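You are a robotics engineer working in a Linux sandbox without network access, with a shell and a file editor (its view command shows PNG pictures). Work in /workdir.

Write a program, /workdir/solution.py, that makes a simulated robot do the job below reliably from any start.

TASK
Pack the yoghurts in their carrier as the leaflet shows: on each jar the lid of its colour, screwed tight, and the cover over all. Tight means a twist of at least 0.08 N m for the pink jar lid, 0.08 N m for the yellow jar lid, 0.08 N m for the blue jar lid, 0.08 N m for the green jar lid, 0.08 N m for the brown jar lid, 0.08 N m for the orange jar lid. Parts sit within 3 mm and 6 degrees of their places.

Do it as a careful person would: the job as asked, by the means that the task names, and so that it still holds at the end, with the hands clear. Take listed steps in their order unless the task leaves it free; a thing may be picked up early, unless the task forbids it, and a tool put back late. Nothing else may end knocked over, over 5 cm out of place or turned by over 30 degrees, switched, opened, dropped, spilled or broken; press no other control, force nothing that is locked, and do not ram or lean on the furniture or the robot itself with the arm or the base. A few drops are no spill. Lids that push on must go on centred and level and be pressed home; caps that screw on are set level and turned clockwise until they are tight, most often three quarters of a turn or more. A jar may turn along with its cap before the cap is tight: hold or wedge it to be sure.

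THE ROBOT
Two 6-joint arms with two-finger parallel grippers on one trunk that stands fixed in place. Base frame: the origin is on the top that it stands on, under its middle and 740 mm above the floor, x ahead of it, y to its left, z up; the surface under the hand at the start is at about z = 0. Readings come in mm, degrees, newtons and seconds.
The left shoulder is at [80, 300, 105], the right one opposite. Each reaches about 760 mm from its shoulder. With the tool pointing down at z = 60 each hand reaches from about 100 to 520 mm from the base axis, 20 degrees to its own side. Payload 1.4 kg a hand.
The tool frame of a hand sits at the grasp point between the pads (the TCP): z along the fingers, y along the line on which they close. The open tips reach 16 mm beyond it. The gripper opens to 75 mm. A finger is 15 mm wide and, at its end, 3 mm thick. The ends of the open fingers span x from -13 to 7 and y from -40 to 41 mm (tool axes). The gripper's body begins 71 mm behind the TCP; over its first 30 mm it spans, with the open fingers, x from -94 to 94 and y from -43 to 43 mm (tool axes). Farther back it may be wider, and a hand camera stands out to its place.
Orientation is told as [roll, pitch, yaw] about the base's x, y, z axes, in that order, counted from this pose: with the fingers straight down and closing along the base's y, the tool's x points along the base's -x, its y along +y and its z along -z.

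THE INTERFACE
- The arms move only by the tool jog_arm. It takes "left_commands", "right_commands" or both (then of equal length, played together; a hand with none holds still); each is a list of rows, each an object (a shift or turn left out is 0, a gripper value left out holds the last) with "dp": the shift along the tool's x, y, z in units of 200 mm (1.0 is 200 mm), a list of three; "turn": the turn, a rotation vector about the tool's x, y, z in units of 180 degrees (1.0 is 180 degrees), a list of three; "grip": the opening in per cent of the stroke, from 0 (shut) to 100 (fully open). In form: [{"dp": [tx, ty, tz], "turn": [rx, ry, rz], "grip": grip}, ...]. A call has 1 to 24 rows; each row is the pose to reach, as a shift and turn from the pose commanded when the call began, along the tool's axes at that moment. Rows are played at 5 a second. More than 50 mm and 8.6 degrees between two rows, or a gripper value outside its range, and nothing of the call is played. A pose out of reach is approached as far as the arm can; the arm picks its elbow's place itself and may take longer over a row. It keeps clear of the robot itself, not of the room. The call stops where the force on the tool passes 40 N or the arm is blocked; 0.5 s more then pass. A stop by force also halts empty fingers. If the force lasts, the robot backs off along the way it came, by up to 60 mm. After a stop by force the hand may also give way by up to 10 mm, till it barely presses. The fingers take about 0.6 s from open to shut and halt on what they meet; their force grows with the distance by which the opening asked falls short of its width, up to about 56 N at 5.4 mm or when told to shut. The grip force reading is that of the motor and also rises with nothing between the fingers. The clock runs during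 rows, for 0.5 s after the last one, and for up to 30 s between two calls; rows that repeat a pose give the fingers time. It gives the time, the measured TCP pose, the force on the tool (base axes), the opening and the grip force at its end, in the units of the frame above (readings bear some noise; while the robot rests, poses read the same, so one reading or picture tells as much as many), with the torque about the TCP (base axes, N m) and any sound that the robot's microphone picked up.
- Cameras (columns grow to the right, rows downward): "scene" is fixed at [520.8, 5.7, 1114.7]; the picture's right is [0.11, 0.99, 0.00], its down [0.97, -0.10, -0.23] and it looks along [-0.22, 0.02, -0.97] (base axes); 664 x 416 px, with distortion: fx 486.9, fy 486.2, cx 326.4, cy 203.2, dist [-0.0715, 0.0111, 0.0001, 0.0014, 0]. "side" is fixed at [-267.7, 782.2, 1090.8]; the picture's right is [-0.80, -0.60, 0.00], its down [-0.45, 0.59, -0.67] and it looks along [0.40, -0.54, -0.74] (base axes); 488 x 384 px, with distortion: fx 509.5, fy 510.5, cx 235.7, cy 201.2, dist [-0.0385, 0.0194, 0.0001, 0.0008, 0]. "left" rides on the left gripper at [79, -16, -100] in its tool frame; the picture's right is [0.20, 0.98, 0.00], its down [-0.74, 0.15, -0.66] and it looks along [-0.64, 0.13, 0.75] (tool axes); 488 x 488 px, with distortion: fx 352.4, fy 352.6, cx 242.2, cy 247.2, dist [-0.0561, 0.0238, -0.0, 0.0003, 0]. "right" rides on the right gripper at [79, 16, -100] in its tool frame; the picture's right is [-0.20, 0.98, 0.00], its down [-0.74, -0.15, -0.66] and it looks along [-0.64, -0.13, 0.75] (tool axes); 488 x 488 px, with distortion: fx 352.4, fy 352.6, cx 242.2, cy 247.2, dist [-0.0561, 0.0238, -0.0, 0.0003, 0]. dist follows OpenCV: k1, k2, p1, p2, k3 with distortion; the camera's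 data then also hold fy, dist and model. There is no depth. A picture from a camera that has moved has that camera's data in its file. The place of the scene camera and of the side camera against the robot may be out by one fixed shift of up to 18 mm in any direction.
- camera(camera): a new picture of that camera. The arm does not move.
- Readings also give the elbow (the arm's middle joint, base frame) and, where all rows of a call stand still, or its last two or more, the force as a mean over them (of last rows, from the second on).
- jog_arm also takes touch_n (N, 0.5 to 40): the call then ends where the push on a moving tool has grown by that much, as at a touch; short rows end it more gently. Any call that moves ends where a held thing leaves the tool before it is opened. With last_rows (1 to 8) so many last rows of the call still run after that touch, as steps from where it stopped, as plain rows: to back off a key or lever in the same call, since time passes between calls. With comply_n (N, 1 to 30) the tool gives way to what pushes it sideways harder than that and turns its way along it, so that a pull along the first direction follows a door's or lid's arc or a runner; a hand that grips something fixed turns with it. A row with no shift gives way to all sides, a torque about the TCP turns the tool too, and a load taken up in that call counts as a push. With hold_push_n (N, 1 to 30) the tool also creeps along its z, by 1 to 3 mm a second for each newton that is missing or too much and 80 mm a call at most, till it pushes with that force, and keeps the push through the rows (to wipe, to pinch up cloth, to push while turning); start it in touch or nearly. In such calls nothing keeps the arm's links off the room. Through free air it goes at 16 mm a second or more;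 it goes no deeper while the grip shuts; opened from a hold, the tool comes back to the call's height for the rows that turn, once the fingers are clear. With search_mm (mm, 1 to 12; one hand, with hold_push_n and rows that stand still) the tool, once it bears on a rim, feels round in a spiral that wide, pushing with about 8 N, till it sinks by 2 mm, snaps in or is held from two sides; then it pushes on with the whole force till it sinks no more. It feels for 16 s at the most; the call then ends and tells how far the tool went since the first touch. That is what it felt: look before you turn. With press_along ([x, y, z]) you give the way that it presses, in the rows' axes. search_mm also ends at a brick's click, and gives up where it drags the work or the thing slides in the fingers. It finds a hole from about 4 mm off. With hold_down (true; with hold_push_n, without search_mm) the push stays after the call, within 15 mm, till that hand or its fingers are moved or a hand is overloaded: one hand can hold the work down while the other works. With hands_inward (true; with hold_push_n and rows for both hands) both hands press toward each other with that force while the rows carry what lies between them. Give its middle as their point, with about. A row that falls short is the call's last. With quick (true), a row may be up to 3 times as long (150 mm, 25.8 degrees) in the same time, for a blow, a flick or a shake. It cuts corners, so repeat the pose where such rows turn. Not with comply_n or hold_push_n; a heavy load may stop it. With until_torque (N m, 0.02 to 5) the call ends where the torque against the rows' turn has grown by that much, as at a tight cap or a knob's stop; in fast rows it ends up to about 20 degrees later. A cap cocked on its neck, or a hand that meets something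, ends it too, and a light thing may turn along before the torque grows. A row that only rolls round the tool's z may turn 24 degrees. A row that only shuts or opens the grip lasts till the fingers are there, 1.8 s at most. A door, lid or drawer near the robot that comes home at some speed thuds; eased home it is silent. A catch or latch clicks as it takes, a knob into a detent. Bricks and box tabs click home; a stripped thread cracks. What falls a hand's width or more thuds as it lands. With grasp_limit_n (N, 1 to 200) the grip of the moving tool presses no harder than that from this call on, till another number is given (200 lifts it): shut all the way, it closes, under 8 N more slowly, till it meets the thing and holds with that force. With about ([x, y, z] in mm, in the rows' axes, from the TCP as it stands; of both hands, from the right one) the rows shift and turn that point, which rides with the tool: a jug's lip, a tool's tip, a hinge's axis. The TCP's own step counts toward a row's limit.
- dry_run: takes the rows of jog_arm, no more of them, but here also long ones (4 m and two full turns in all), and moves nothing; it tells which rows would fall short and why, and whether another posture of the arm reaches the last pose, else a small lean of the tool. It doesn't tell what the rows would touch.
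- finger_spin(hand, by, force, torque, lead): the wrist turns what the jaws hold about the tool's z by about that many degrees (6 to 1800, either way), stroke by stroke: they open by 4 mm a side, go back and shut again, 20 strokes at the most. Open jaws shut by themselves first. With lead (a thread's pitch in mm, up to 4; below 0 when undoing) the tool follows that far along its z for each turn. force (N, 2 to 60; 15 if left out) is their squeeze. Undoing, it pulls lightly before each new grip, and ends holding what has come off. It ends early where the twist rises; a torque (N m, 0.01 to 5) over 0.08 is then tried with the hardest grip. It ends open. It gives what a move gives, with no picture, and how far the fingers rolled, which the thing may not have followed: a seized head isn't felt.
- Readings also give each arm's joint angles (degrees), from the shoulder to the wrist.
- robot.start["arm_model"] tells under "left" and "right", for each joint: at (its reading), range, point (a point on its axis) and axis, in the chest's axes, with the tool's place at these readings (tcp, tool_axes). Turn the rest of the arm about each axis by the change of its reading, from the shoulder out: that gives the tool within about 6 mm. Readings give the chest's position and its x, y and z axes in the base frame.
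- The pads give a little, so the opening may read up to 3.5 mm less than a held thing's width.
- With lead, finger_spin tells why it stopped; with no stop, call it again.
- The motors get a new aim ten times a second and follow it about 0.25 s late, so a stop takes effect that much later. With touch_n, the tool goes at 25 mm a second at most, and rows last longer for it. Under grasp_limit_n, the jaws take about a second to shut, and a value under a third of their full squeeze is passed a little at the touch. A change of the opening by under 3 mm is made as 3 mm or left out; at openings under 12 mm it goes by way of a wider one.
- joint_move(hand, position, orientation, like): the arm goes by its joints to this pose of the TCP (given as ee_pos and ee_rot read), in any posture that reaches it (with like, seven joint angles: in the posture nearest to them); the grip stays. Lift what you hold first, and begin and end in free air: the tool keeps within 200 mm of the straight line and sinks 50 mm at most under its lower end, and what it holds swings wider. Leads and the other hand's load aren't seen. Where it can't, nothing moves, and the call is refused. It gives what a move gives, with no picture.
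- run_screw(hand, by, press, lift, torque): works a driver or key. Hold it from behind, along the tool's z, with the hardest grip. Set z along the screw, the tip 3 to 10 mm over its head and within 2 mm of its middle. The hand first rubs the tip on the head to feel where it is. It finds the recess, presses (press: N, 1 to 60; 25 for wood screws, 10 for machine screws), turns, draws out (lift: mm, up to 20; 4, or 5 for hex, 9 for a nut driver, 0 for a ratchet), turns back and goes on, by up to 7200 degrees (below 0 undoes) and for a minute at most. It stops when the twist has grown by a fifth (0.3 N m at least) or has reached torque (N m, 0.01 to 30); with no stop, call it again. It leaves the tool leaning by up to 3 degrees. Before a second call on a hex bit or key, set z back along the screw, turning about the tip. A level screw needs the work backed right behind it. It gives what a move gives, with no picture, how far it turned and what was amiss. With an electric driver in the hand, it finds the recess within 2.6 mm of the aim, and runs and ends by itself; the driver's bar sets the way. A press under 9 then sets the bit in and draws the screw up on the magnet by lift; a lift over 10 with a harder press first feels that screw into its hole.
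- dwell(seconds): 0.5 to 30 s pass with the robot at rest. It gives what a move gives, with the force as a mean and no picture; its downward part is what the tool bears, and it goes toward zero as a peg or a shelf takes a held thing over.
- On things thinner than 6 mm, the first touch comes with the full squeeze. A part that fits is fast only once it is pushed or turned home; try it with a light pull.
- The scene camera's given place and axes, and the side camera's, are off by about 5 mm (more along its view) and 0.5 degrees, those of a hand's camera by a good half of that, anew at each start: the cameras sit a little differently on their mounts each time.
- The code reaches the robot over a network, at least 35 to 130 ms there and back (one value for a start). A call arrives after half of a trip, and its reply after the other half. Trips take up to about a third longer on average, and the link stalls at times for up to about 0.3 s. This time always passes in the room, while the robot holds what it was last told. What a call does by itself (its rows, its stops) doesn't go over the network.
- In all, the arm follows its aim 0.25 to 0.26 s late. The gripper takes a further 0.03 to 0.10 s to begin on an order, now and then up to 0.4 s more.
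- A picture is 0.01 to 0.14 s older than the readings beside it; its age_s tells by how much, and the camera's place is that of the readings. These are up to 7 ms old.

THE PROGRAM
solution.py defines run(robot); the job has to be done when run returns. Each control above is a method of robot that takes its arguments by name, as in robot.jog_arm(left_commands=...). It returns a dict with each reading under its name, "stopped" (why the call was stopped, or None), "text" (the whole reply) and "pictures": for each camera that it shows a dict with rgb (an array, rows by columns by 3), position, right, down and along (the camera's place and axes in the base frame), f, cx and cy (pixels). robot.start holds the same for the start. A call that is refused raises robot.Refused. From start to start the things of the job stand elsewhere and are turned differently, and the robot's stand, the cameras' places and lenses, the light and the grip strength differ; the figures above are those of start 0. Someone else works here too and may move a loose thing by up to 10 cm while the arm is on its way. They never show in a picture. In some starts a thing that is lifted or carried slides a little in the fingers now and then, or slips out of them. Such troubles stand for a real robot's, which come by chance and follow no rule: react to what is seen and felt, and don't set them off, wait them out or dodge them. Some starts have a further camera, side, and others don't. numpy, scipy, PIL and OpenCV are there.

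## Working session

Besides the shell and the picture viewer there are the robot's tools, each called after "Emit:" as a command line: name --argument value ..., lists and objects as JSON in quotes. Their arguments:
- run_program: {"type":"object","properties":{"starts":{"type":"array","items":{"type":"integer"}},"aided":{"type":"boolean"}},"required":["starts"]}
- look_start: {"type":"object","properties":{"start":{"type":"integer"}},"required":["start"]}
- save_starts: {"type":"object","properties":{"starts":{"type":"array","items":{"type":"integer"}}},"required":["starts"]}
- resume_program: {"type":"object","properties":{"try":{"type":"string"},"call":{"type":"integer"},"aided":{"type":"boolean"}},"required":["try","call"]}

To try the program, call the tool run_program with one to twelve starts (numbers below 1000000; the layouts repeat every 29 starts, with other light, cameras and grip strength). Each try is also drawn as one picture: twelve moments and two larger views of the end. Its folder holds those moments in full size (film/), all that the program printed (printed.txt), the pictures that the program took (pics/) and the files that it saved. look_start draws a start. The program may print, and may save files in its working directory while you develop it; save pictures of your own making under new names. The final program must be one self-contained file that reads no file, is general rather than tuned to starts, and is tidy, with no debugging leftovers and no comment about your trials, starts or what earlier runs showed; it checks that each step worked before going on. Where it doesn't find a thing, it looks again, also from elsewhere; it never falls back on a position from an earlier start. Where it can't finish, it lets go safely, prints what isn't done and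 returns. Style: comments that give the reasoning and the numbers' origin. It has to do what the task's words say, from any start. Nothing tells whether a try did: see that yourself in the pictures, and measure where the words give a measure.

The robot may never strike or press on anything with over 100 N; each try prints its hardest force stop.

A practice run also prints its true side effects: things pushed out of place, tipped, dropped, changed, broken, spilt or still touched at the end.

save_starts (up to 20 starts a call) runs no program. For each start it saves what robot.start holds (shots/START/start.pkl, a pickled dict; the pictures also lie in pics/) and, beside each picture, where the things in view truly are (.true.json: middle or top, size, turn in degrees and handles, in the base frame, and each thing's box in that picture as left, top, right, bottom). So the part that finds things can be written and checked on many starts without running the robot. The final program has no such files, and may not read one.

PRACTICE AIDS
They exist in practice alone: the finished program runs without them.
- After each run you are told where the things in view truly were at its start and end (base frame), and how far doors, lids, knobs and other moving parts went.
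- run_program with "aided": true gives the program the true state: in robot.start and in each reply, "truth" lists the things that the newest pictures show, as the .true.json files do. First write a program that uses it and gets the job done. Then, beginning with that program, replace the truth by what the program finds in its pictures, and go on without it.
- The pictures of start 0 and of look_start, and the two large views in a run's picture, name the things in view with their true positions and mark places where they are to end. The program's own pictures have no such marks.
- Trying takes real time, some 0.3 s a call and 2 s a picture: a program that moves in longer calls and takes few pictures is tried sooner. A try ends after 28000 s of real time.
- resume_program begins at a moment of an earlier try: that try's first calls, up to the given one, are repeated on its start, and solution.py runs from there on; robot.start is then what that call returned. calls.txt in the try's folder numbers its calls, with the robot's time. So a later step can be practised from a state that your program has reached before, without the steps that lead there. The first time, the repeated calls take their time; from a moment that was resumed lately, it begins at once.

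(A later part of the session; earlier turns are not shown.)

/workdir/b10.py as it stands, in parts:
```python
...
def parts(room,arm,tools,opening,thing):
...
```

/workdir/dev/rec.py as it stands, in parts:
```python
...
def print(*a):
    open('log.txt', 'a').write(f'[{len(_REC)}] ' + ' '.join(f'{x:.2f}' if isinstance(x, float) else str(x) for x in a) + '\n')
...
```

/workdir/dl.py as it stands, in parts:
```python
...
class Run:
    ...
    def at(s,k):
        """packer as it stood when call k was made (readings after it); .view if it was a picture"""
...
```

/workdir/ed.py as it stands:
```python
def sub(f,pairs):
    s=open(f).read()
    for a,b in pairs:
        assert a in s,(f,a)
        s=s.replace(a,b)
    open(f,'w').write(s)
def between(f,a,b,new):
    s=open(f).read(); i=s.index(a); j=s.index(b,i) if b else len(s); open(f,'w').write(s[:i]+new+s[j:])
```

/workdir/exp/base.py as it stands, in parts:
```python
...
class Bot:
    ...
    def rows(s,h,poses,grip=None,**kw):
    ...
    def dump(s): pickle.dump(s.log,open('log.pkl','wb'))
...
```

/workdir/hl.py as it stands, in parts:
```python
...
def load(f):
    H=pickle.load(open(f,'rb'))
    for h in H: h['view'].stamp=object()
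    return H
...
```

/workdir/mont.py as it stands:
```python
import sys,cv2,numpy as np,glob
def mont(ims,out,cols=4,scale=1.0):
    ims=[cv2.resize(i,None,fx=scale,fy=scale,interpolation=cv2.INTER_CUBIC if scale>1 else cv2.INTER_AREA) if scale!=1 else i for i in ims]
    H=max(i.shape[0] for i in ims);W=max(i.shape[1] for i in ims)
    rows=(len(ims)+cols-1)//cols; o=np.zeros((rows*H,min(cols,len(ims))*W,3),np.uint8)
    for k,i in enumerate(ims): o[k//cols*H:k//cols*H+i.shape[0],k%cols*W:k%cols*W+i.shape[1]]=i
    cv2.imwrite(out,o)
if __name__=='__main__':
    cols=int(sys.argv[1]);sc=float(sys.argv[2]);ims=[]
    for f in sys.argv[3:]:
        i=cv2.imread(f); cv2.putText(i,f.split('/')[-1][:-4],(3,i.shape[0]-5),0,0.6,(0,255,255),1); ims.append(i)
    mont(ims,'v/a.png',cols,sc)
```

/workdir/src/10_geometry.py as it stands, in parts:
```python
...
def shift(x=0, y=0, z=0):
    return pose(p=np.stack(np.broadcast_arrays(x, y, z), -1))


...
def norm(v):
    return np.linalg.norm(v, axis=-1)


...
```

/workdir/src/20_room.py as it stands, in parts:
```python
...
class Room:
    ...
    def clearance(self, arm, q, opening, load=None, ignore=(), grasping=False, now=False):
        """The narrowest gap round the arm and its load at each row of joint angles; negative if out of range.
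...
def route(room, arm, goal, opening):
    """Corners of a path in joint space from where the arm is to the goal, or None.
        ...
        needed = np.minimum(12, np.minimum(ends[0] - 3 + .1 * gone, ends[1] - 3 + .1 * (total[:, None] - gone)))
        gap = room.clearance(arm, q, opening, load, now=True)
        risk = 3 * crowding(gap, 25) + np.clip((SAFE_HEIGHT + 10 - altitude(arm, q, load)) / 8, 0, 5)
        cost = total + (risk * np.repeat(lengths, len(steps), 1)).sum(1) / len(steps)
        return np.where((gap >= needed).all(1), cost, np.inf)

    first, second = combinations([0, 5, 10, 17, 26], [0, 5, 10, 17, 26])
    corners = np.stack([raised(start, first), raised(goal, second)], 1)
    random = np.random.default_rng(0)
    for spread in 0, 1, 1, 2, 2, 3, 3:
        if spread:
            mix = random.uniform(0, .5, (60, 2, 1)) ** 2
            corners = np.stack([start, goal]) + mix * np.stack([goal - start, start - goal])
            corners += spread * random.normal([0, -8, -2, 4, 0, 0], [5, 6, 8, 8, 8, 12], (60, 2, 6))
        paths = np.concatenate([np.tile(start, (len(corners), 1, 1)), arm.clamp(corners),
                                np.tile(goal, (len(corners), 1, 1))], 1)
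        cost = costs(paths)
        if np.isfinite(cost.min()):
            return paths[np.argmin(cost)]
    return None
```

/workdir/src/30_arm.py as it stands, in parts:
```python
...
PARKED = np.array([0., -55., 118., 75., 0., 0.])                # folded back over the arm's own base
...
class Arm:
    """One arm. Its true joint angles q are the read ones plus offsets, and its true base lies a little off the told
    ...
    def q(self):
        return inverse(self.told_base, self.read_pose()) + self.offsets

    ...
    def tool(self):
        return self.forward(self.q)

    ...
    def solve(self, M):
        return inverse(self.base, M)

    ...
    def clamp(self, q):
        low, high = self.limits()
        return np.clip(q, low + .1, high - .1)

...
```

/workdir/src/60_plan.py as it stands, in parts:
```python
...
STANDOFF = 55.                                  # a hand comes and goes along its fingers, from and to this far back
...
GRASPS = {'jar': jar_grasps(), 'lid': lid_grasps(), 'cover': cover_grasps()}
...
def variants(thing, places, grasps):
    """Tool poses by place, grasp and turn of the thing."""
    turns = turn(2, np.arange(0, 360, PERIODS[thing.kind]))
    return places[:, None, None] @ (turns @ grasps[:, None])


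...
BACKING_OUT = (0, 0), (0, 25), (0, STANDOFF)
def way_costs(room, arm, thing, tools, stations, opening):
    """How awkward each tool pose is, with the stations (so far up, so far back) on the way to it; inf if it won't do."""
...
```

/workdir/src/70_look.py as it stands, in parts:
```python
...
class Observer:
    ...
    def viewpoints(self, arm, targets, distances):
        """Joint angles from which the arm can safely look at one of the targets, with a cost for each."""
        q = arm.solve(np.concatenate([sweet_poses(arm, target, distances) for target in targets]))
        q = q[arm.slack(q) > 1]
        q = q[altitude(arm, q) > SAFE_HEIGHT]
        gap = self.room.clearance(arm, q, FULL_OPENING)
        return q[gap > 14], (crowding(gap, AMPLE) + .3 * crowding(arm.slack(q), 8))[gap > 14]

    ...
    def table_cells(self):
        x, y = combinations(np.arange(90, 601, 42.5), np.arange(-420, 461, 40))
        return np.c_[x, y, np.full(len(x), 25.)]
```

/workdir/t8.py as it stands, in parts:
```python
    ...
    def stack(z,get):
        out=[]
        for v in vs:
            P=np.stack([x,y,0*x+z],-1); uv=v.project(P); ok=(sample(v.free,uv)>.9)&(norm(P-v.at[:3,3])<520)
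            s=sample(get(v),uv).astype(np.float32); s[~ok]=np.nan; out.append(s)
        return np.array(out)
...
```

```bash
cd /workdir; sed -n '/^\[7[0-9]\]/,/^\[23[0-9]\]/p' runs/016_start15/log.txt | cut -c1-190
```

```text
[70] find ['cover', 'pink jar', 'yellow jar']
[70] survey -> 
   carrier [362.  29.  30.] tilt 1 err [-2.  1.  0.] truetilt 0
   cover [444. 297.  53.] tilt 0 err [-2. -3. -3.] truetilt 0
   pink jar [141. 361.  29.] tilt 88 err [-2. -4.  4.] truetilt 90
   yellow jar [588. -81.  43.] tilt 53 err [ 0.  1. -2.] truetilt 54
   blue jar [156. 139.  41.] tilt 0 err [-4.  0.  3.] truetilt 0 doubted
   green jar [ 517. -360.   48.] tilt 1 err [-0. -3. -2.] truetilt 0
   brown jar [169. 253.  47.] tilt 10 err [-1. -3.  5.] truetilt 12
   orange jar [ 585. -212.   37.] tilt 60 err [-0.  1. -2.] truetilt 60
   pink lid [ 344. -152.   20.] tilt 0 err [-1.  0. -0.] truetilt 0
   yellow lid [ 195. -218.   20.] tilt 26 err [-3.  1.  2.] truetilt 27
   blue lid [186.  25.  20.] tilt 18 err [-2.  1.  5.] truetilt 18
   green lid [ 402. -256.   19.] tilt 0 err [-1. -1. -1.] truetilt 0
   brown lid [ 385. -369.   21.] tilt 0 err [-1. -1.  1.] truetilt 0
   orange lid [ 283. -361.   19.] tilt 1 err [-1. -3. -1.] truetilt 0
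[70] pack ==== pink jar real 205 cpu 34 mem 301
[75] locate -> 2 views blue jar [157. 141.  40.] tilt 1 err [-3.  2.  2.] truetilt 0
[81] locate -> 2 views pink jar [139. 364.  28.] tilt 90 err [-4. -1.  3.] truetilt 90
[82] take left pitch 105 h -22 askew 28
[92] track_held -> worth 0.61
[92] take -> w 55.5 pitch 121 h -16 grip [18.  -2.8  0.1] pink jar [153. 380.  78.] tilt 107 err [4. 2. 3.] truetilt 91
[92] set_down [290.  257.5  49.5] tilt 180
[106] locate -> 2 views pink jar [300. 264.  48.] tilt 179 err [-4. -1. -2.] truetilt 180
[107] take left pitch 135 h 4 askew 0
[109] the cover is not where it was
[114] find ['cover']
[116] locate -> 1 views cover [415. 289.  52.] tilt 1 err [-1.  1. -4.] truetilt 0
[121] locate -> 2 views pink jar [301. 263.  49.] tilt 179 err [-3. -2. -1.] truetilt 180
[122] take left pitch 150 h -22 askew 30
[132] take -> w 60.6 pitch 150 h -20 grip [ 8.6 -0.7 18.6] pink jar [275. 260.  92.] tilt 177 err [-2. -2.  0.] truetilt 178
[132] set_down [265.  220.   49.5] tilt 180
[145] locate -> 2 views pink jar [266. 220.  49.] tilt 179 err [-3. -0. -1.] truetilt 180
[146] take left pitch 150 h 4 askew 15
[156] take -> w 51.9 pitch 151 h 4 grip [ 1.4  1.  -5.6] pink jar [253. 199.  94.] tilt 177 err [-3. -1.  1.] truetilt 179
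[156] set_down [252.5 332.5  49.5] tilt 180
[169] locate -> 2 views pink jar [252. 334.  47.] tilt 179 err [-5. -1. -3.] truetilt 180
[170] take left pitch 150 h 4 askew 0
[181] take -> w 49.8 pitch 149 h 6 grip [-2.9 -0.1 -5. ] pink jar [250. 312.  94.] tilt 178 err [-2. -1. -1.] truetilt 179
[181] set_down [252.5 332.5  49.5] tilt 180
[194] locate -> 2 views pink jar [252. 333.  48.] tilt 179 err [-3. -1. -2.] truetilt 180
[195] take left pitch -135 h 4 askew 0
[198] the pink jar is not where it was
[202] locate -> 2 views pink jar [252. 330.  48.] tilt 178 err [-3. -4. -2.] truetilt 180
[207] locate -> 2 views pink jar [250. 331.  50.] tilt 179 err [-5. -3.  0.] truetilt 180
[208] take left pitch -135 h 4 askew 0
[210] the pink jar is not where it was
[214] locate -> 2 views pink jar [251. 331.  49.] tilt 179 err [-4. -3. -1.] truetilt 180
[219] locate -> 2 views pink jar [251. 332.  50.] tilt 179 err [-4. -2.  0.] truetilt 180
[220] take left pitch -135 h -10 askew 15
[230] track_held -> worth 0.03
```

```bash
cd /workdir; cat > b12.py <<'E'
from b10 import *
r=Run('016_start25'); p=r.at(396); arm=p.arms[1]
for k in range(392,400): print(k,r.rec[k]['control'],r.rec[k]['tag'],list(r.rec[k]['kw'])[:1])
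p=r.at(397); p2=r.at(396); 
for a,b in zip(p.arms,p2.arms): p.link.readings=p2.link.readings
print([a.q for a in p.arms],[a.parked for a in p.arms])
arm=p.arms[1]; print(parts(p.room,arm,arm.tool[None],arm.width,None)[1]); print(p.room.clearance(arm,arm.q[None],arm.width,now=True))
print(route(p.room,arm,PARKED,arm.width))
for a in p.arms: print(a.name,p.room.clearance(a,PARKED[None],75,now=True))
E
python3 b12.py
```

```text
392 jog_arm /pack/set_down ['right_commands']
393 jog_arm /pack/set_down ['right_commands']
394 jog_arm /pack/set_down ['right_commands']
395 jog_arm /pack/set_down ['right_commands']
396 jog_arm /pack/set_down ['right_commands']
397 jog_arm /pack/fetch/locate ['right_commands']
398 camera /pack/fetch/locate ['camera']
399 jog_arm /pack/fetch/take ['right_commands']
[array([  0.01, -55.15, 118.11,  74.91,   0.23,  -0.  ]), array([ 81.89,  -7.64, 131.51,  19.66, -13.39, -17.39])] [np.True_, np.False_]
{'slack': array([41.45]), 'floor': array([30.]), 'leaf': array([30.]), 'leafL': array([30.]), 'wall': array([30.]), 'wallL': array([30.]), 'shelf': array([30.]), 'shelfL': array([30.]), 'things': array([30.]), 'thingsL': array([30.]), 'ped': array([30.]), 'own': array([116.17])}
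[30.]
None
left [20.42]
right [20.42]
```

```bash
cd /workdir; cat > mkroutes.py <<'E'
from dl import *
rng=np.random.default_rng(0); C=[]
for name,k in (('016_start25',100),('016_start4',100),('016_start2',100),('016_start15',80),('016_start19',660),('016_start11',330)):
    r=Run(name); p=r.at(k)
    for e in p.link.readings.copy():
        if e in('pictures','truth'): del p.link.readings[e]
    for arm in p.arms:
        arm.held=None; Q=[]
        for t in p.room.things:
            if t.kind=='carrier' or t.at is None or t.seat is not None: continue
            T=variants(t,t.at[None],GRASPS[t.kind].poses)[0].reshape(-1,4,4); c=way_costs(p.room,arm,t,T,BACKING_OUT,68); ok=np.flatnonzero(np.isfinite(c))
            Q+=[arm.solve(T[i]@shift(z=-STANDOFF)) for i in rng.permutation(ok)[:2]]
        V=[]
        for tg in rng.permutation(p.table_cells())[:25]:
            q,c=p.viewpoints(arm,[tg],(180,250,360))
            if len(q): V.append(q[rng.integers(len(q))])
        for q in Q: C+=[(name,k,arm.name,q,PARKED),(name,k,arm.name,V[rng.integers(len(V))],q)]
        for q in V[:8]: C+=[(name,k,arm.name,q,PARKED)]
pickle.dump(C,open('routes.pkl','wb')); print(len(C))
E
python3 mkroutes.py; cat > b13.py <<'E'
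from dl import *
C=pickle.load(open('routes.pkl','rb')); P={}
Arm.q=property(lambda s:s._q)
t0=time.time(); fails=[]; L=[]; tl=0
for i,(name,k,an,a,b) in enumerate(C):
    if (name,k) not in P:
        t1=time.time(); Arm._q=PARKED; P[name,k]=Run(name).at(k); tl+=time.time()-t1
    p=P[name,k]
    for arm in p.arms: arm.held=None; arm._q=a if arm.name==an else PARKED
    arm=[x for x in p.arms if x.name==an][0]
    path=route(p.room,arm,arm.clamp(b),68)
    if path is None: fails.append(i)
    else: L.append(norm(np.diff(path,axis=0)*[8,7,6,4,3,2]).sum())
print(len(C),'fails',len(fails),'len',np.mean(L).round(),'time',round((time.time()-t0-tl)/len(C),2))
for i in fails[:12]: print(i,C[i][0],C[i][2],C[i][3].round(),C[i][4].round())
E
python3 b13.py
```

```text
392
392 fails 2 len 657.0 time 0.09
198 016_start2 right [ 75. -17. 139.  12.  -3.  -3.] [  0. -55. 118.  75.   0.   0.]
364 016_start11 right [ 68. -20. 133.  48.   4.  10.] [  0. -55. 118.  75.   0.   0.]
```

```bash
cd /workdir; python3 - <<'E'
from ed import *
sub('src/20_room.py',[("""    random = np.random.default_rng(0)
    for spread in 0, 1, 1, 2, 2, 3, 3:
        if spread:
            mix = random.uniform(0, .5, (60, 2, 1)) ** 2
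            corners = np.stack([start, goal]) + mix * np.stack([goal - start, start - goal])
""","""    random = np.random.default_rng(int(10 * arm.link.readings['time']))
    for spread in 0, 1, 1, 1, 2, 2, 2, 3, 3, 3:
        if spread:                              # round the mast, the base has to turn before or after the rest
            mix = random.uniform(0, [1, .5, .5, .5, .5, .5], (60, 2, 6)) ** 2
            corners = np.stack([start, goal]) + mix * np.stack([goal - start, start - goal])
""")])
E
python3 b13.py; sed -n '/^\[42[0-9]\]/,/^\[44[0-9]\]/p' runs/016_start28/log.txt | cut -c1-200; cat > b14.py <<'E'
from dl import *
r=Run('016_start28')
for k in range(430,437):
    e=r.rec[k]; rows=e['kw'].get('left_commands') or e['kw'].get('right_commands') or []
    print(k,e['control'],e['tag'],len(rows),[ (np.round(200*np.array(x.get('dp',[0,0,0]))),np.round(180*np.array(x.get('turn',[0,0,0])),1)) for x in rows[:2]], e.get('refused'), e['state']['arms']['left']['aim_known'])
E
python3 b14.py
```

```text
392 fails 0 len 660.0 time 0.09
[420] look_at_work -> off seat [ 0.4  0.  21.9] tilt 1.4 yaw -14.8 grip [-4.5 -0.5 14.2] pitch -28 h 10 | true off seat [ 1.  1. 20.] yaw 24 tilt 2
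[421] sink -> at [0.2 1.1 7.1] tilt 0.9 yaw -14.6 F [0.2, 0.1, 0.8]
[422]    stroke 8 turned 59.53 before 0.00  h 5.93 [-0.01, -0.1, 0.09] w 47.00
[427]    stroke 14 turned 104.48 before 59.53  h 2.25 [0.01, -0.03, 0.07] w 48.00
[432]    stroke 14 turned 104.46 before 164.00  h -0.73 [-0.03, 0.0, 0.07] w 47.50
[434] jog_arm was refused: row 1 steps farther than a row can; nothing moved
[442]    stroke 16 turned 119.42 before 268.46  h -0.60 [-0.01, 0.07, 0.07] w 47.50
430 jog_arm /pack/seat_lid/tighten/swing_back 2 [(array([0, 0, 0]), array([0, 0, 0])), (array([0, 0, 0]), array([0, 0, 0]))] None True
431 jog_arm /pack/seat_lid/tighten 14 [(array([2., 2., 3.]), array([ 3.5, -0.6,  6.3])), (array([2., 4., 4.]), array([ 7. , -1.2, 12.8]))] None True
432 jog_arm /pack/seat_lid/tighten/swing_back 2 [(array([0, 0, 0]), array([0, 0, 0])), (array([0, 0, 0]), array([0, 0, 0]))] None TrueTraceback (most recent call last):
  File "/workdir/b14.py", line 5, in <module>
    print(k,e['control'],e['tag'],len(rows),[ (np.round(200*np.array(x.get('dp',[0,0,0]))),np.round(180*np.array(x.get('turn',[0,0,0])),1)) for x in rows[:2]], e.get('refused'), e['state']['arms']['left']['aim_known'])
                         ~^^^^^^^
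KeyError: 'tag'
```

```bash
cd /workdir; ls; wc -l src/*.py; cat build.sh; cat ed.py
```

```text
__pycache__
a1.py
a10.py
a11.py
a12.py
a13.py
a14.py
a15.py
a16.py
a17.py
a18.py
a19.py
a2.py
a20.py
a21.py
a22.py
a23.py
a24.py
a3.py
a4.py
a5.py
a6.py
a7.py
a8.py
a9.py
b1.py
b10.py
b11.py
b12.py
b13.py
b14.py
b2.py
b3.py
b4.py
b5.py
b6.py
b7.py
b8.py
b9.py
build.sh
cal.pkl
col.pkl
cov.pkl
dev
dl.py
dryrows.pkl
ed.py
exp
h2.pkl
held13.pkl
heldset.py
hl.py
jars.pkl
jl.py
lib0.py
m200.png
m201.png
m202.png
m203.png
m204.png
m205.png
m206.png
m207.png
m208.png
m209.png
m210.png
m211.png
m212.png
m213.png
m214.png
m215.png
m216.png
m217.png
m218.png
mkh2.py
mkheld.py
mkjars.py
mkposes.py
mkroutes.py
mock.py
mont.py
o1.txt
o2.txt
pics
poses.pkl
routes.pkl
runs
shots
solution.py
src
src_v1
start0
t1.py
t10.py
t11.py
t12.py
t13.py
t14.py
t15.py
t16.py
t2.py
t3.py
t4.py
t5.py
t6.py
t6b.py
t7.py
t8.py
t9.py
v
   129 src/10_geometry.py
   277 src/20_room.py
   237 src/30_arm.py
   282 src/40_view.py
   141 src/45_carrier.py
   268 src/50_pots.py
   138 src/55_table.py
   231 src/60_plan.py
   172 src/70_look.py
   292 src/75_track.py
   418 src/80_pack.py
  2585 total
#!/bin/bash
# usage: build.sh            -> the plain program;  build.sh dev/a.py dev/b.py -> with practice hooks appended
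cd /workdir; cat src/*.py "$@" > solution.py; python3 -m py_compile solution.py && wc -l solution.py
def sub(f,pairs):
    s=open(f).read()
    for a,b in pairs:
        assert a in s,(f,a)
        s=s.replace(a,b)
    open(f,'w').write(s)
def between(f,a,b,new):
    s=open(f).read(); i=s.index(a); j=s.index(b,i) if b else len(s); open(f,'w').write(s[:i]+new+s[j:])
```

```bash
cd /workdir; cat src/10_geometry.py src/20_room.py
```

```text
import collections
import itertools

import cv2
import numpy as np
from scipy.optimize import least_squares
from scipy.spatial.transform import Rotation


# ---------------------------------------------------------------- geometry
# Lengths are mm and angles degrees throughout. A pose is a 4 x 4 matrix; most helpers also take stacks of them.

def rot(axis, degrees):
    angle = np.radians(np.asarray(degrees, float))
    i, j = (axis + 1) % 3, (axis + 2) % 3
    R = np.zeros(angle.shape + (3, 3))
    R[..., axis, axis] = 1
    R[..., i, i] = R[..., j, j] = np.cos(angle)
    R[..., j, i] = np.sin(angle)
    R[..., i, j] = -np.sin(angle)
    return R


def pose(R=np.eye(3), p=(0, 0, 0)):
    R, p = np.asarray(R, float), np.asarray(p, float)
    M = np.zeros(np.broadcast_shapes(R.shape[:-2], p.shape[:-1]) + (4, 4))
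    M[..., :3, :3], M[..., :3, 3], M[..., 3, 3] = R, p, 1
    return M


def shift(x=0, y=0, z=0):
    return pose(p=np.stack(np.broadcast_arrays(x, y, z), -1))


def turn(axis, degrees):
    return pose(rot(axis, degrees))


def inv(M):
    R = np.swapaxes(M[..., :3, :3], -1, -2)
    return pose(R, -(R @ M[..., :3, 3:])[..., 0])


def carry(M, points):
    """The points (n x 3) as the pose, or each of a stack of poses, places them."""
    return points @ np.swapaxes(M[..., :3, :3], -1, -2) + M[..., None, :3, 3]


def twist(x):
    """The pose of a shift x[:3] and a rotation vector x[3:]."""
    return pose(Rotation.from_rotvec(np.array(x[3:6]), degrees=True).as_matrix(), x[:3])


def untwist(M):
    return np.r_[M[:3, 3], Rotation.from_matrix(M[:3, :3]).as_rotvec(degrees=True)]


def norm(v):
    return np.linalg.norm(v, axis=-1)


def unit(v):
    return v / np.maximum(norm(v)[..., None], 1e-9)


def angle_between(a, b):
    return np.degrees(np.arccos(np.clip((unit(a) * unit(b)).sum(-1), -1, 1)))


def tilt(M):
    return np.degrees(np.arccos(np.clip(M[..., 2, 2], -1, 1)))


def heading(M):
    return np.degrees(np.arctan2(M[..., 1, 0] - M[..., 0, 1], M[..., 0, 0] + M[..., 1, 1]))


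def wrap(degrees, period):
    return (degrees + period / 2) % period - period / 2


def combinations(*values):
    """One flat array for each list of values, together running through all their combinations."""
    return [a.ravel() for a in np.meshgrid(*values, indexing='ij')]


# ---------------------------------------------------------------- the arms' kinematics
# Link lengths and ranges are those of robot.start["arm_model"]. The six joints are: base yaw, shoulder, elbow,
# wrist pitch, wrist yaw and roll.

DOWN = np.diag([-1., 1., -1.])                  # the tool's axes at roll = pitch = yaw = 0
UPPER_ARM, FOREARM, FOREARM_BEND, WRIST = 264., 252.25, 13.76, 74.
WRIST_TO_TCP = np.array([44., 0., 166.3])
JOINT_MIN = np.array([-148., -88., 2., -88., -88., -118.])
JOINT_MAX = np.array([148., 118., 175., 88., 88., 118.])


def skeleton(base, q):
    """The tool's pose, the shoulder, elbow and two wrist points, and the wrist's forward axis."""
    q = np.asarray(q, float)
    yaw = rot(2, q[..., 0])
    shoulder = base + 20 * yaw[..., 0]
    elbow = shoulder + UPPER_ARM * (yaw @ rot(1, q[..., 1]))[..., 2]
    wrist = elbow + FOREARM * (yaw @ rot(1, q[..., 1] + q[..., 2] - FOREARM_BEND))[..., 2]
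    pitched = yaw @ rot(1, q[..., 1] + q[..., 2] + q[..., 3] - 180)
    hub = wrist - WRIST * pitched[..., 2]
    R = pitched @ rot(0, q[..., 4]) @ rot(2, q[..., 5]) @ DOWN
    return pose(R, hub + R @ WRIST_TO_TCP), shoulder, elbow, wrist, hub, pitched[..., 0]


def forward(base, q):
    return skeleton(base, q)[0]


def inverse(base, M):
    """The joint angles, elbow up, for a tool pose; NaN where it is too far. Ranges are not checked."""
    hub = M[..., :3, 3] - M[..., :3, :3] @ WRIST_TO_TCP - base
    yaw = np.degrees(np.arctan2(hub[..., 1], hub[..., 0]))
    N = rot(2, -yaw) @ M[..., :3, :3] @ DOWN
    pitch = np.arctan2(N[..., 0, 2], N[..., 2, 2])
    lean = np.degrees(-np.arcsin(np.clip(N[..., 1, 2], -1, 1)))
    roll = np.degrees(np.arctan2(N[..., 1, 0], N[..., 1, 1]))
    out = np.hypot(hub[..., 0], hub[..., 1]) - 20 + WRIST * np.sin(pitch)
    up = hub[..., 2] + WRIST * np.cos(pitch)
    cosine = (out ** 2 + up ** 2 - UPPER_ARM ** 2 - FOREARM ** 2) / (2 * UPPER_ARM * FOREARM)
    bend = np.arccos(np.where(abs(cosine) <= 1, cosine, np.nan))
    shoulder = np.degrees(np.arctan2(out, up) - np.arctan2(FOREARM * np.sin(bend), UPPER_ARM + FOREARM * np.cos(bend)))
    elbow = np.degrees(bend) + FOREARM_BEND
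    return np.stack([yaw, shoulder, elbow, np.degrees(pitch) + 180 - shoulder - elbow, lean, roll], -1)


# ---------------------------------------------------------------- shapes and clearances

class Prism:
    """A box whose upright edges are rounded: jars, lids, carrier, cover and arm links all have this form."""

    def __init__(self, at, half, radius=0.):
        self.at, self.half, self.radius = at, np.asarray(half, float), radius

    def distance(self, points):
        local = abs((points - self.at[:3, 3]) @ self.at[:3, :3]) - self.half
        x, y, z = local[..., 0] + self.radius, local[..., 1] + self.radius, local[..., 2]
        across = np.hypot(np.maximum(x, 0), np.maximum(y, 0)) + np.minimum(np.maximum(x, y), 0) - self.radius
        return np.hypot(np.maximum(across, 0), np.maximum(z, 0)) + np.minimum(np.maximum(across, z), 0)

    def bounds(self):
        reach = abs(self.at[:3, :3]) @ (self.half - [self.radius, self.radius, 0])
        reach += self.radius * np.hypot(self.at[:3, 0], self.at[:3, 1])
        return self.at[:3, 3] - reach, self.at[:3, 3] + reach


def block(low, high):
    low, high = np.asarray(low, float), np.asarray(high, float)
    return Prism(pose(p=(low + high) / 2), (high - low) / 2)


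def rod(a, b, radius):
    z = unit(b - a)
    x = unit(np.cross(z, np.eye(3)[np.argmin(abs(z))]))
    return Prism(pose(np.c_[x, np.cross(z, x), z], (a + b) / 2), (radius, radius, norm(b - a) / 2 + radius), radius)


AMPLE = 30.                                     # a gap wider than this is of no further interest


def gaps(balls, prisms):
    """The gap between each ball (x, y, z, radius) and the nearest prism."""
    flat = balls.reshape(-1, 4)
    x, y, z, radius = np.ascontiguousarray(flat.T)
    reach, gap = radius + AMPLE, np.full(len(flat), AMPLE)
    under = z - reach
    for prism in prisms:
        low, high = prism.bounds()
        near = np.flatnonzero(under < high[2])
        for values, axis in (y, 1), (x, 0), (z, 2):
            v, r = values[near], reach[near]
            near = near[(v + r > low[axis]) & (v - r < high[axis])]
        gap[near] = np.minimum(gap[near], prism.distance(flat[near, :3]) - radius[near])
    return gap.reshape(balls.shape[:-1])


# A finger's cross sections in the tool frame, measured in hand-camera pictures: z, least x, thickness. The other
# edge runs straight at x = 7.
FINGER = np.array([[16, -4, 2.5], [14, -5, 3], [0, -18, 8], [-22, -36, 14.5], [-42, -55, 19.5], [-58, -88, 26]])
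FINGER_EDGE = 7.
FULL_OPENING = 75.


def hand_balls(side, opening):
    """Balls that cover the hand, in the tool frame. The first ten are the finger tips."""
    balls = []
    for z, count in (14, 2), (6, 3), (-5, 3), (-19, 3), (-35, 4), (-53, 4):
        least, thickness = (np.interp(-z, -FINGER[:, 0], FINGER[:, k]) for k in (1, 2))
        r = max(thickness / 2, 2)
        balls += [(x, sign * (opening / 2 + r), z, r)
                  for x in np.linspace(least + r, FINGER_EDGE - r, count) for sign in (-1, 1)]
    balls += [(x, y, -83, 16) for x in (-81, -56, -31, -5) for y in (-30, 0, 30)]         # the fingers' rail
    balls += [(-44, 0, z, 34) for z in (-115, -150, -185)]                                # gripper and roll motors
    balls += [(95, -18 * side, -113, 20), (60, -12 * side, -122, 14), (20, -6 * side, -122, 14)]    # camera, stalk
    return np.array(balls, float)


TIPS = slice(0, 10)


def place_balls(M, balls):
    centres = carry(M, balls[:, :3])
    return np.concatenate([centres, np.broadcast_to(balls[:, 3:], centres.shape[:-1] + (1,))], -1)


def link_balls(base, q):
    """Balls that cover the arm from the elbow to the wrist motors, with some millimetres to spare."""
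    _, _, elbow, wrist, hub, ahead = skeleton(base, q)
    centres = [hub + 45 * ahead, hub + 80 * ahead] + [elbow + t * (wrist - elbow) for t in (0, .25, .5, .75, 1)]
    centres, radii = np.stack(centres, -2), np.c_[[36., 36, 68, 54, 48, 48, 48]]
    return np.concatenate([centres, np.broadcast_to(radii, centres.shape[:-1] + (1,))], -1)


# The things of the job, as measured in pictures. Each pose lies in the middle of the thing's bounding box, with z up
# when it stands upright.
JAR_HALF = np.array([25., 25., 37.5])
LID_RADIUS, LID_HALF = 24., 8.
CARRIER_HALF = np.array([118., 82., 18.])
COVER_HALF = np.array([116., 80., 44.])
BOARD_HALF = np.array([170., 400., 6.])
COVER_BODY, COVER_BAR = Prism(shift(z=-11), (115.8, 79.8, 33)), Prism(shift(z=34), (29.6, 8.2, 10))
SHAPES = {'jar': [Prism(shift(z=-7.5), (25, 25, 30), 8), Prism(shift(z=29), (21, 21, 8.5), 21)],
          'lid': [Prism(pose(), (LID_RADIUS, LID_RADIUS, LID_HALF), LID_RADIUS)],
          'carrier': [Prism(pose(), CARRIER_HALF)], 'cover': [COVER_BODY, COVER_BAR]}
PERIODS = {'jar': 90, 'lid': 15, 'carrier': 180, 'cover': 180}      # turns after which each is alike; any, for a lid


def ball_grid(radius, *values):
    centres = np.array(combinations(*values), float).T
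    return np.c_[centres, np.full(len(centres), radius)]


BALLS = {'jar': ball_grid(16, (-12, 12), (-12, 12), (-24, 0, 22)), 'lid': ball_grid(10, (-12, 0, 12), (-12, 0, 12), [0]),
         'cover': np.r_[ball_grid(12, np.linspace(-106, 106, 9), (-70, 70), [-34]),
                        ball_grid(12, (-106, 106), (-42, -14, 14, 42), [-34]),
                        ball_grid(12, (-106, 0, 106), (-70, 0, 70), [12])]}


class Thing:
    def __init__(self, kind, colour=None):
        self.kind, self.colour = kind, colour
        self.name = f'{colour} {kind}' if colour else kind
        self.at = None                          # its pose, while that is known and no hand holds it
        self.seat = None                        # its pose in the carrier's frame, once it is packed
        self.turned, self.tight = 0., False     # for a lid on its jar
        self.doubted, self.doubts = False, 0
        self.evidence = 0.                      # how sure it is that a jar's mouth is at its +z end
        self.misses = 0                         # how often it has failed to go in since it was taken

    @property
    def done(self):
        return self.tight if self.kind == 'lid' else self.seat is not None

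    def doubt(self):
        """Marks it for a fresh look. If two of those found it where it was, it is just hard to see."""
        if self.doubts < 2:
            self.doubted, self.doubts = True, self.doubts + 1

    def prisms(self, at=None, less=0.):
        at = self.at if at is None else at
        return [Prism(at @ part.at, part.half - less, max(part.radius - less, 0)) for part in SHAPES[self.kind]]

    def alike(self, at, before):
        """Of the poses in which the thing looks as at the first, the one turned most like the second."""
        angle = heading(inv(at) @ before)
        return at @ turn(2, angle if self.kind == 'lid' else angle - wrap(angle, PERIODS[self.kind]))

    def side_held(self, grip):
        """The normal of the side that is most like the closing line; grip is the thing's pose in the tool frame."""
        normal = unit(grip[1, :3] * (1, 1, 0))
        return normal if self.kind == 'lid' else np.sign(normal) * (np.arange(3) == np.argmax(abs(normal)))

    def askew(self, grip):
        return angle_between(self.side_held(grip), grip[1, :3])

    def squared(self, grip):
        """The nearest pose in the hand in which the pads lie flat on the thing's sides."""
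        axis = unit(np.cross(self.side_held(grip), grip[1, :3]))
        return shift(y=-grip[1, 3]) @ grip @ twist(np.r_[0, 0, 0, self.askew(grip) * axis])


class Room:
    """What the arms must keep clear of."""

    def __init__(self):
        self.things, self.arms = [], []
        self.board = None
        self.wall = shift(y=-440)               # until they are seen, these are taken to be rather near
        self.leaflets = [shift(540, y) for y in (-230, 230)]

    def floors(self):
        if self.board is None:
            return [block((-500, -900, -300), (1200, 900, 2 * BOARD_HALF[2]))]
        return [block((-500, -900, -300), (1200, 900, 0)), Prism(self.board, BOARD_HALF)]

    def floor_under(self, places):
        """The floor's height under each place, and how far it is from there to the board's rim."""
        inside = (BOARD_HALF[:2] - abs(carry(inv(self.board), places)[:, :2])).min(1)
        return 2 * BOARD_HALF[2] * (inside > 0), abs(inside)

    def fixtures(self):
        """The wall on the right, the leaflets that lean back by 30 degrees, the shelf over them, and on the left
        the space over the neighbouring table and chair."""
        leaflets = [Prism(foot @ turn(1, 30) @ shift(100, 0, 150), (100, 260, 250)) for foot in self.leaflets]
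        return leaflets + [Prism(self.wall @ shift(0, -300, 500), (900, 300, 900)),
                           block((min(foot[0, 3] for foot in self.leaflets) - 10, -900, 375), (1200, 900, 450)),
                           block((-900, 600, 0), (60, 1500, 1500)), block((60, 740, 0), (1200, 1500, 1500))]

    def on_table(self, places):
        """Which places lie over the table and far enough from the wall and the leaflets to be a thing's middle."""
        free = gaps(np.c_[places, places[:, 2] / 5], self.fixtures()) > 6
        return free & (places[:, 0] > -60) & (places[:, 1] < 520)

    def obstacles(self, arm, ignore=(), now=False):
        """The camera mast on the base's axis, the things, and the other arm as it is now or when it has made way."""
        prisms = [Prism(shift(0, 0, 30), (50, 50, 30), 50), block((-300, -35, 0), (35, 35, 1500))]
        prisms += [p for thing in self.things if thing.at is not None and thing not in ignore for p in thing.prisms()]
        for other in self.arms:
            for q in [] if other is arm else [other.q] if now else other.idle_postures():
                prisms += other.prisms(q) + (other.load_prisms(q) if other.held not in ignore else [])
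        return prisms

    def clearance(self, arm, q, opening, load=None, ignore=(), grasping=False, now=False):
        """The narrowest gap round the arm and its load at each row of joint angles; negative if out of range.

        When grasping, the tips have to come close to the floor, and may even brush it."""
        q = np.asarray(q, float)
        flat = q.reshape(-1, 6)
        result = np.full(len(flat), -AMPLE)
        hand = hand_balls(arm.side, opening)
        balls = hand if load is None else np.r_[hand, load]
        obstacles, allowed = self.fixtures() + self.obstacles(arm, ignore, now), np.flatnonzero(arm.slack(flat) > 0)
        for part in np.array_split(allowed, 1 + len(allowed) // 4000) if len(allowed) else ():
            tool, shoulder, elbow = skeleton(arm.base, flat[part])[:3]
            placed = place_balls(tool, balls)
            floor = gaps(placed, self.floors())
            if grasping:
                floor[:, TIPS] = 2.5 * (floor[:, TIPS] + 3.2)
            upper = unit(elbow - shoulder)[:, None]
            offset = placed[..., :3] - shoulder[:, None]
            along = np.clip((offset * upper).sum(-1, keepdims=True), 0, UPPER_ARM)
            own = norm(offset - along * upper) - placed[..., 3] - np.interp(along[..., 0], (0, 60), (52, 42))
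            gap = np.minimum(np.minimum(floor, own), gaps(placed, obstacles + arm.pedestal())).min(1)
            result[part] = np.minimum(gap, gaps(link_balls(arm.base, flat[part]), obstacles + self.floors()).min(1))
        return result.reshape(q.shape[:-1])


def crowding(gap, wanted):
    """A cost that grows as a gap gets narrower than wanted."""
    return np.maximum(1 - gap / wanted, 0) ** 2


SAFE_HEIGHT = 104.                              # just over whatever may stand on the board unseen


def altitude(arm, q, load=None):
    """The height of the lowest part of the hand and its load."""
    balls = hand_balls(arm.side, FULL_OPENING)
    balls = balls if load is None else np.r_[balls, load]
    return (arm.forward(q)[..., 2, :] @ np.c_[balls[:, :3], np.ones(len(balls))].T - balls[:, 3]).min(-1)


def raised(q, degrees):
    """Leaning the upper arm back lifts the hand and tips it outward."""
    return q + np.outer(degrees, [0, -1, 0, .5, 0, 0])


def route(room, arm, goal, opening):
    """Corners of a path in joint space from where the arm is to the goal, or None.

    The arm sags and swings by up to a centimetre, so the path keeps that far from everything, except near an end
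    that is itself closer."""
    start, load = arm.clamp(arm.q), arm.load()
    ends = room.clearance(arm, np.array([start, goal]), opening, load, now=True)

    def costs(paths):
        lengths = norm(np.diff(paths, axis=1) * [8, 7, 6, 4, 3, 2])          # about the mm that each degree sweeps
        steps = np.linspace(0, 1, int(np.clip(lengths.max() / 22, 4, 36)))
        q = (paths[:, :-1, None] + steps[:, None] * np.diff(paths, axis=1)[:, :, None]).reshape(len(paths), -1, 6)
        gone = ((np.cumsum(lengths, 1) - lengths)[..., None] + steps * lengths[..., None]).reshape(len(paths), -1)
        total = lengths.sum(1)
        needed = np.minimum(12, np.minimum(ends[0] - 3 + .1 * gone, ends[1] - 3 + .1 * (total[:, None] - gone)))
        gap = room.clearance(arm, q, opening, load, now=True)
        risk = 3 * crowding(gap, 25) + np.clip((SAFE_HEIGHT + 10 - altitude(arm, q, load)) / 8, 0, 5)
        cost = total + (risk * np.repeat(lengths, len(steps), 1)).sum(1) / len(steps)
        return np.where((gap >= needed).all(1), cost, np.inf)

    first, second = combinations([0, 5, 10, 17, 26], [0, 5, 10, 17, 26])
    corners = np.stack([raised(start, first), raised(goal, second)], 1)
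    random = np.random.default_rng(int(10 * arm.link.readings['time']))
    for spread in 0, 1, 1, 1, 2, 2, 2, 3, 3, 3:
        if spread:                              # round the mast, the base has to turn before or after the rest
            mix = random.uniform(0, [1, .5, .5, .5, .5, .5], (60, 2, 6)) ** 2
            corners = np.stack([start, goal]) + mix * np.stack([goal - start, start - goal])
            corners += spread * random.normal([0, -8, -2, 4, 0, 0], [5, 6, 8, 8, 8, 12], (60, 2, 6))
        paths = np.concatenate([np.tile(start, (len(corners), 1, 1)), arm.clamp(corners),
                                np.tile(goal, (len(corners), 1, 1))], 1)
        cost = costs(paths)
        if np.isfinite(cost.min()):
            return paths[np.argmin(cost)]
    return None
```

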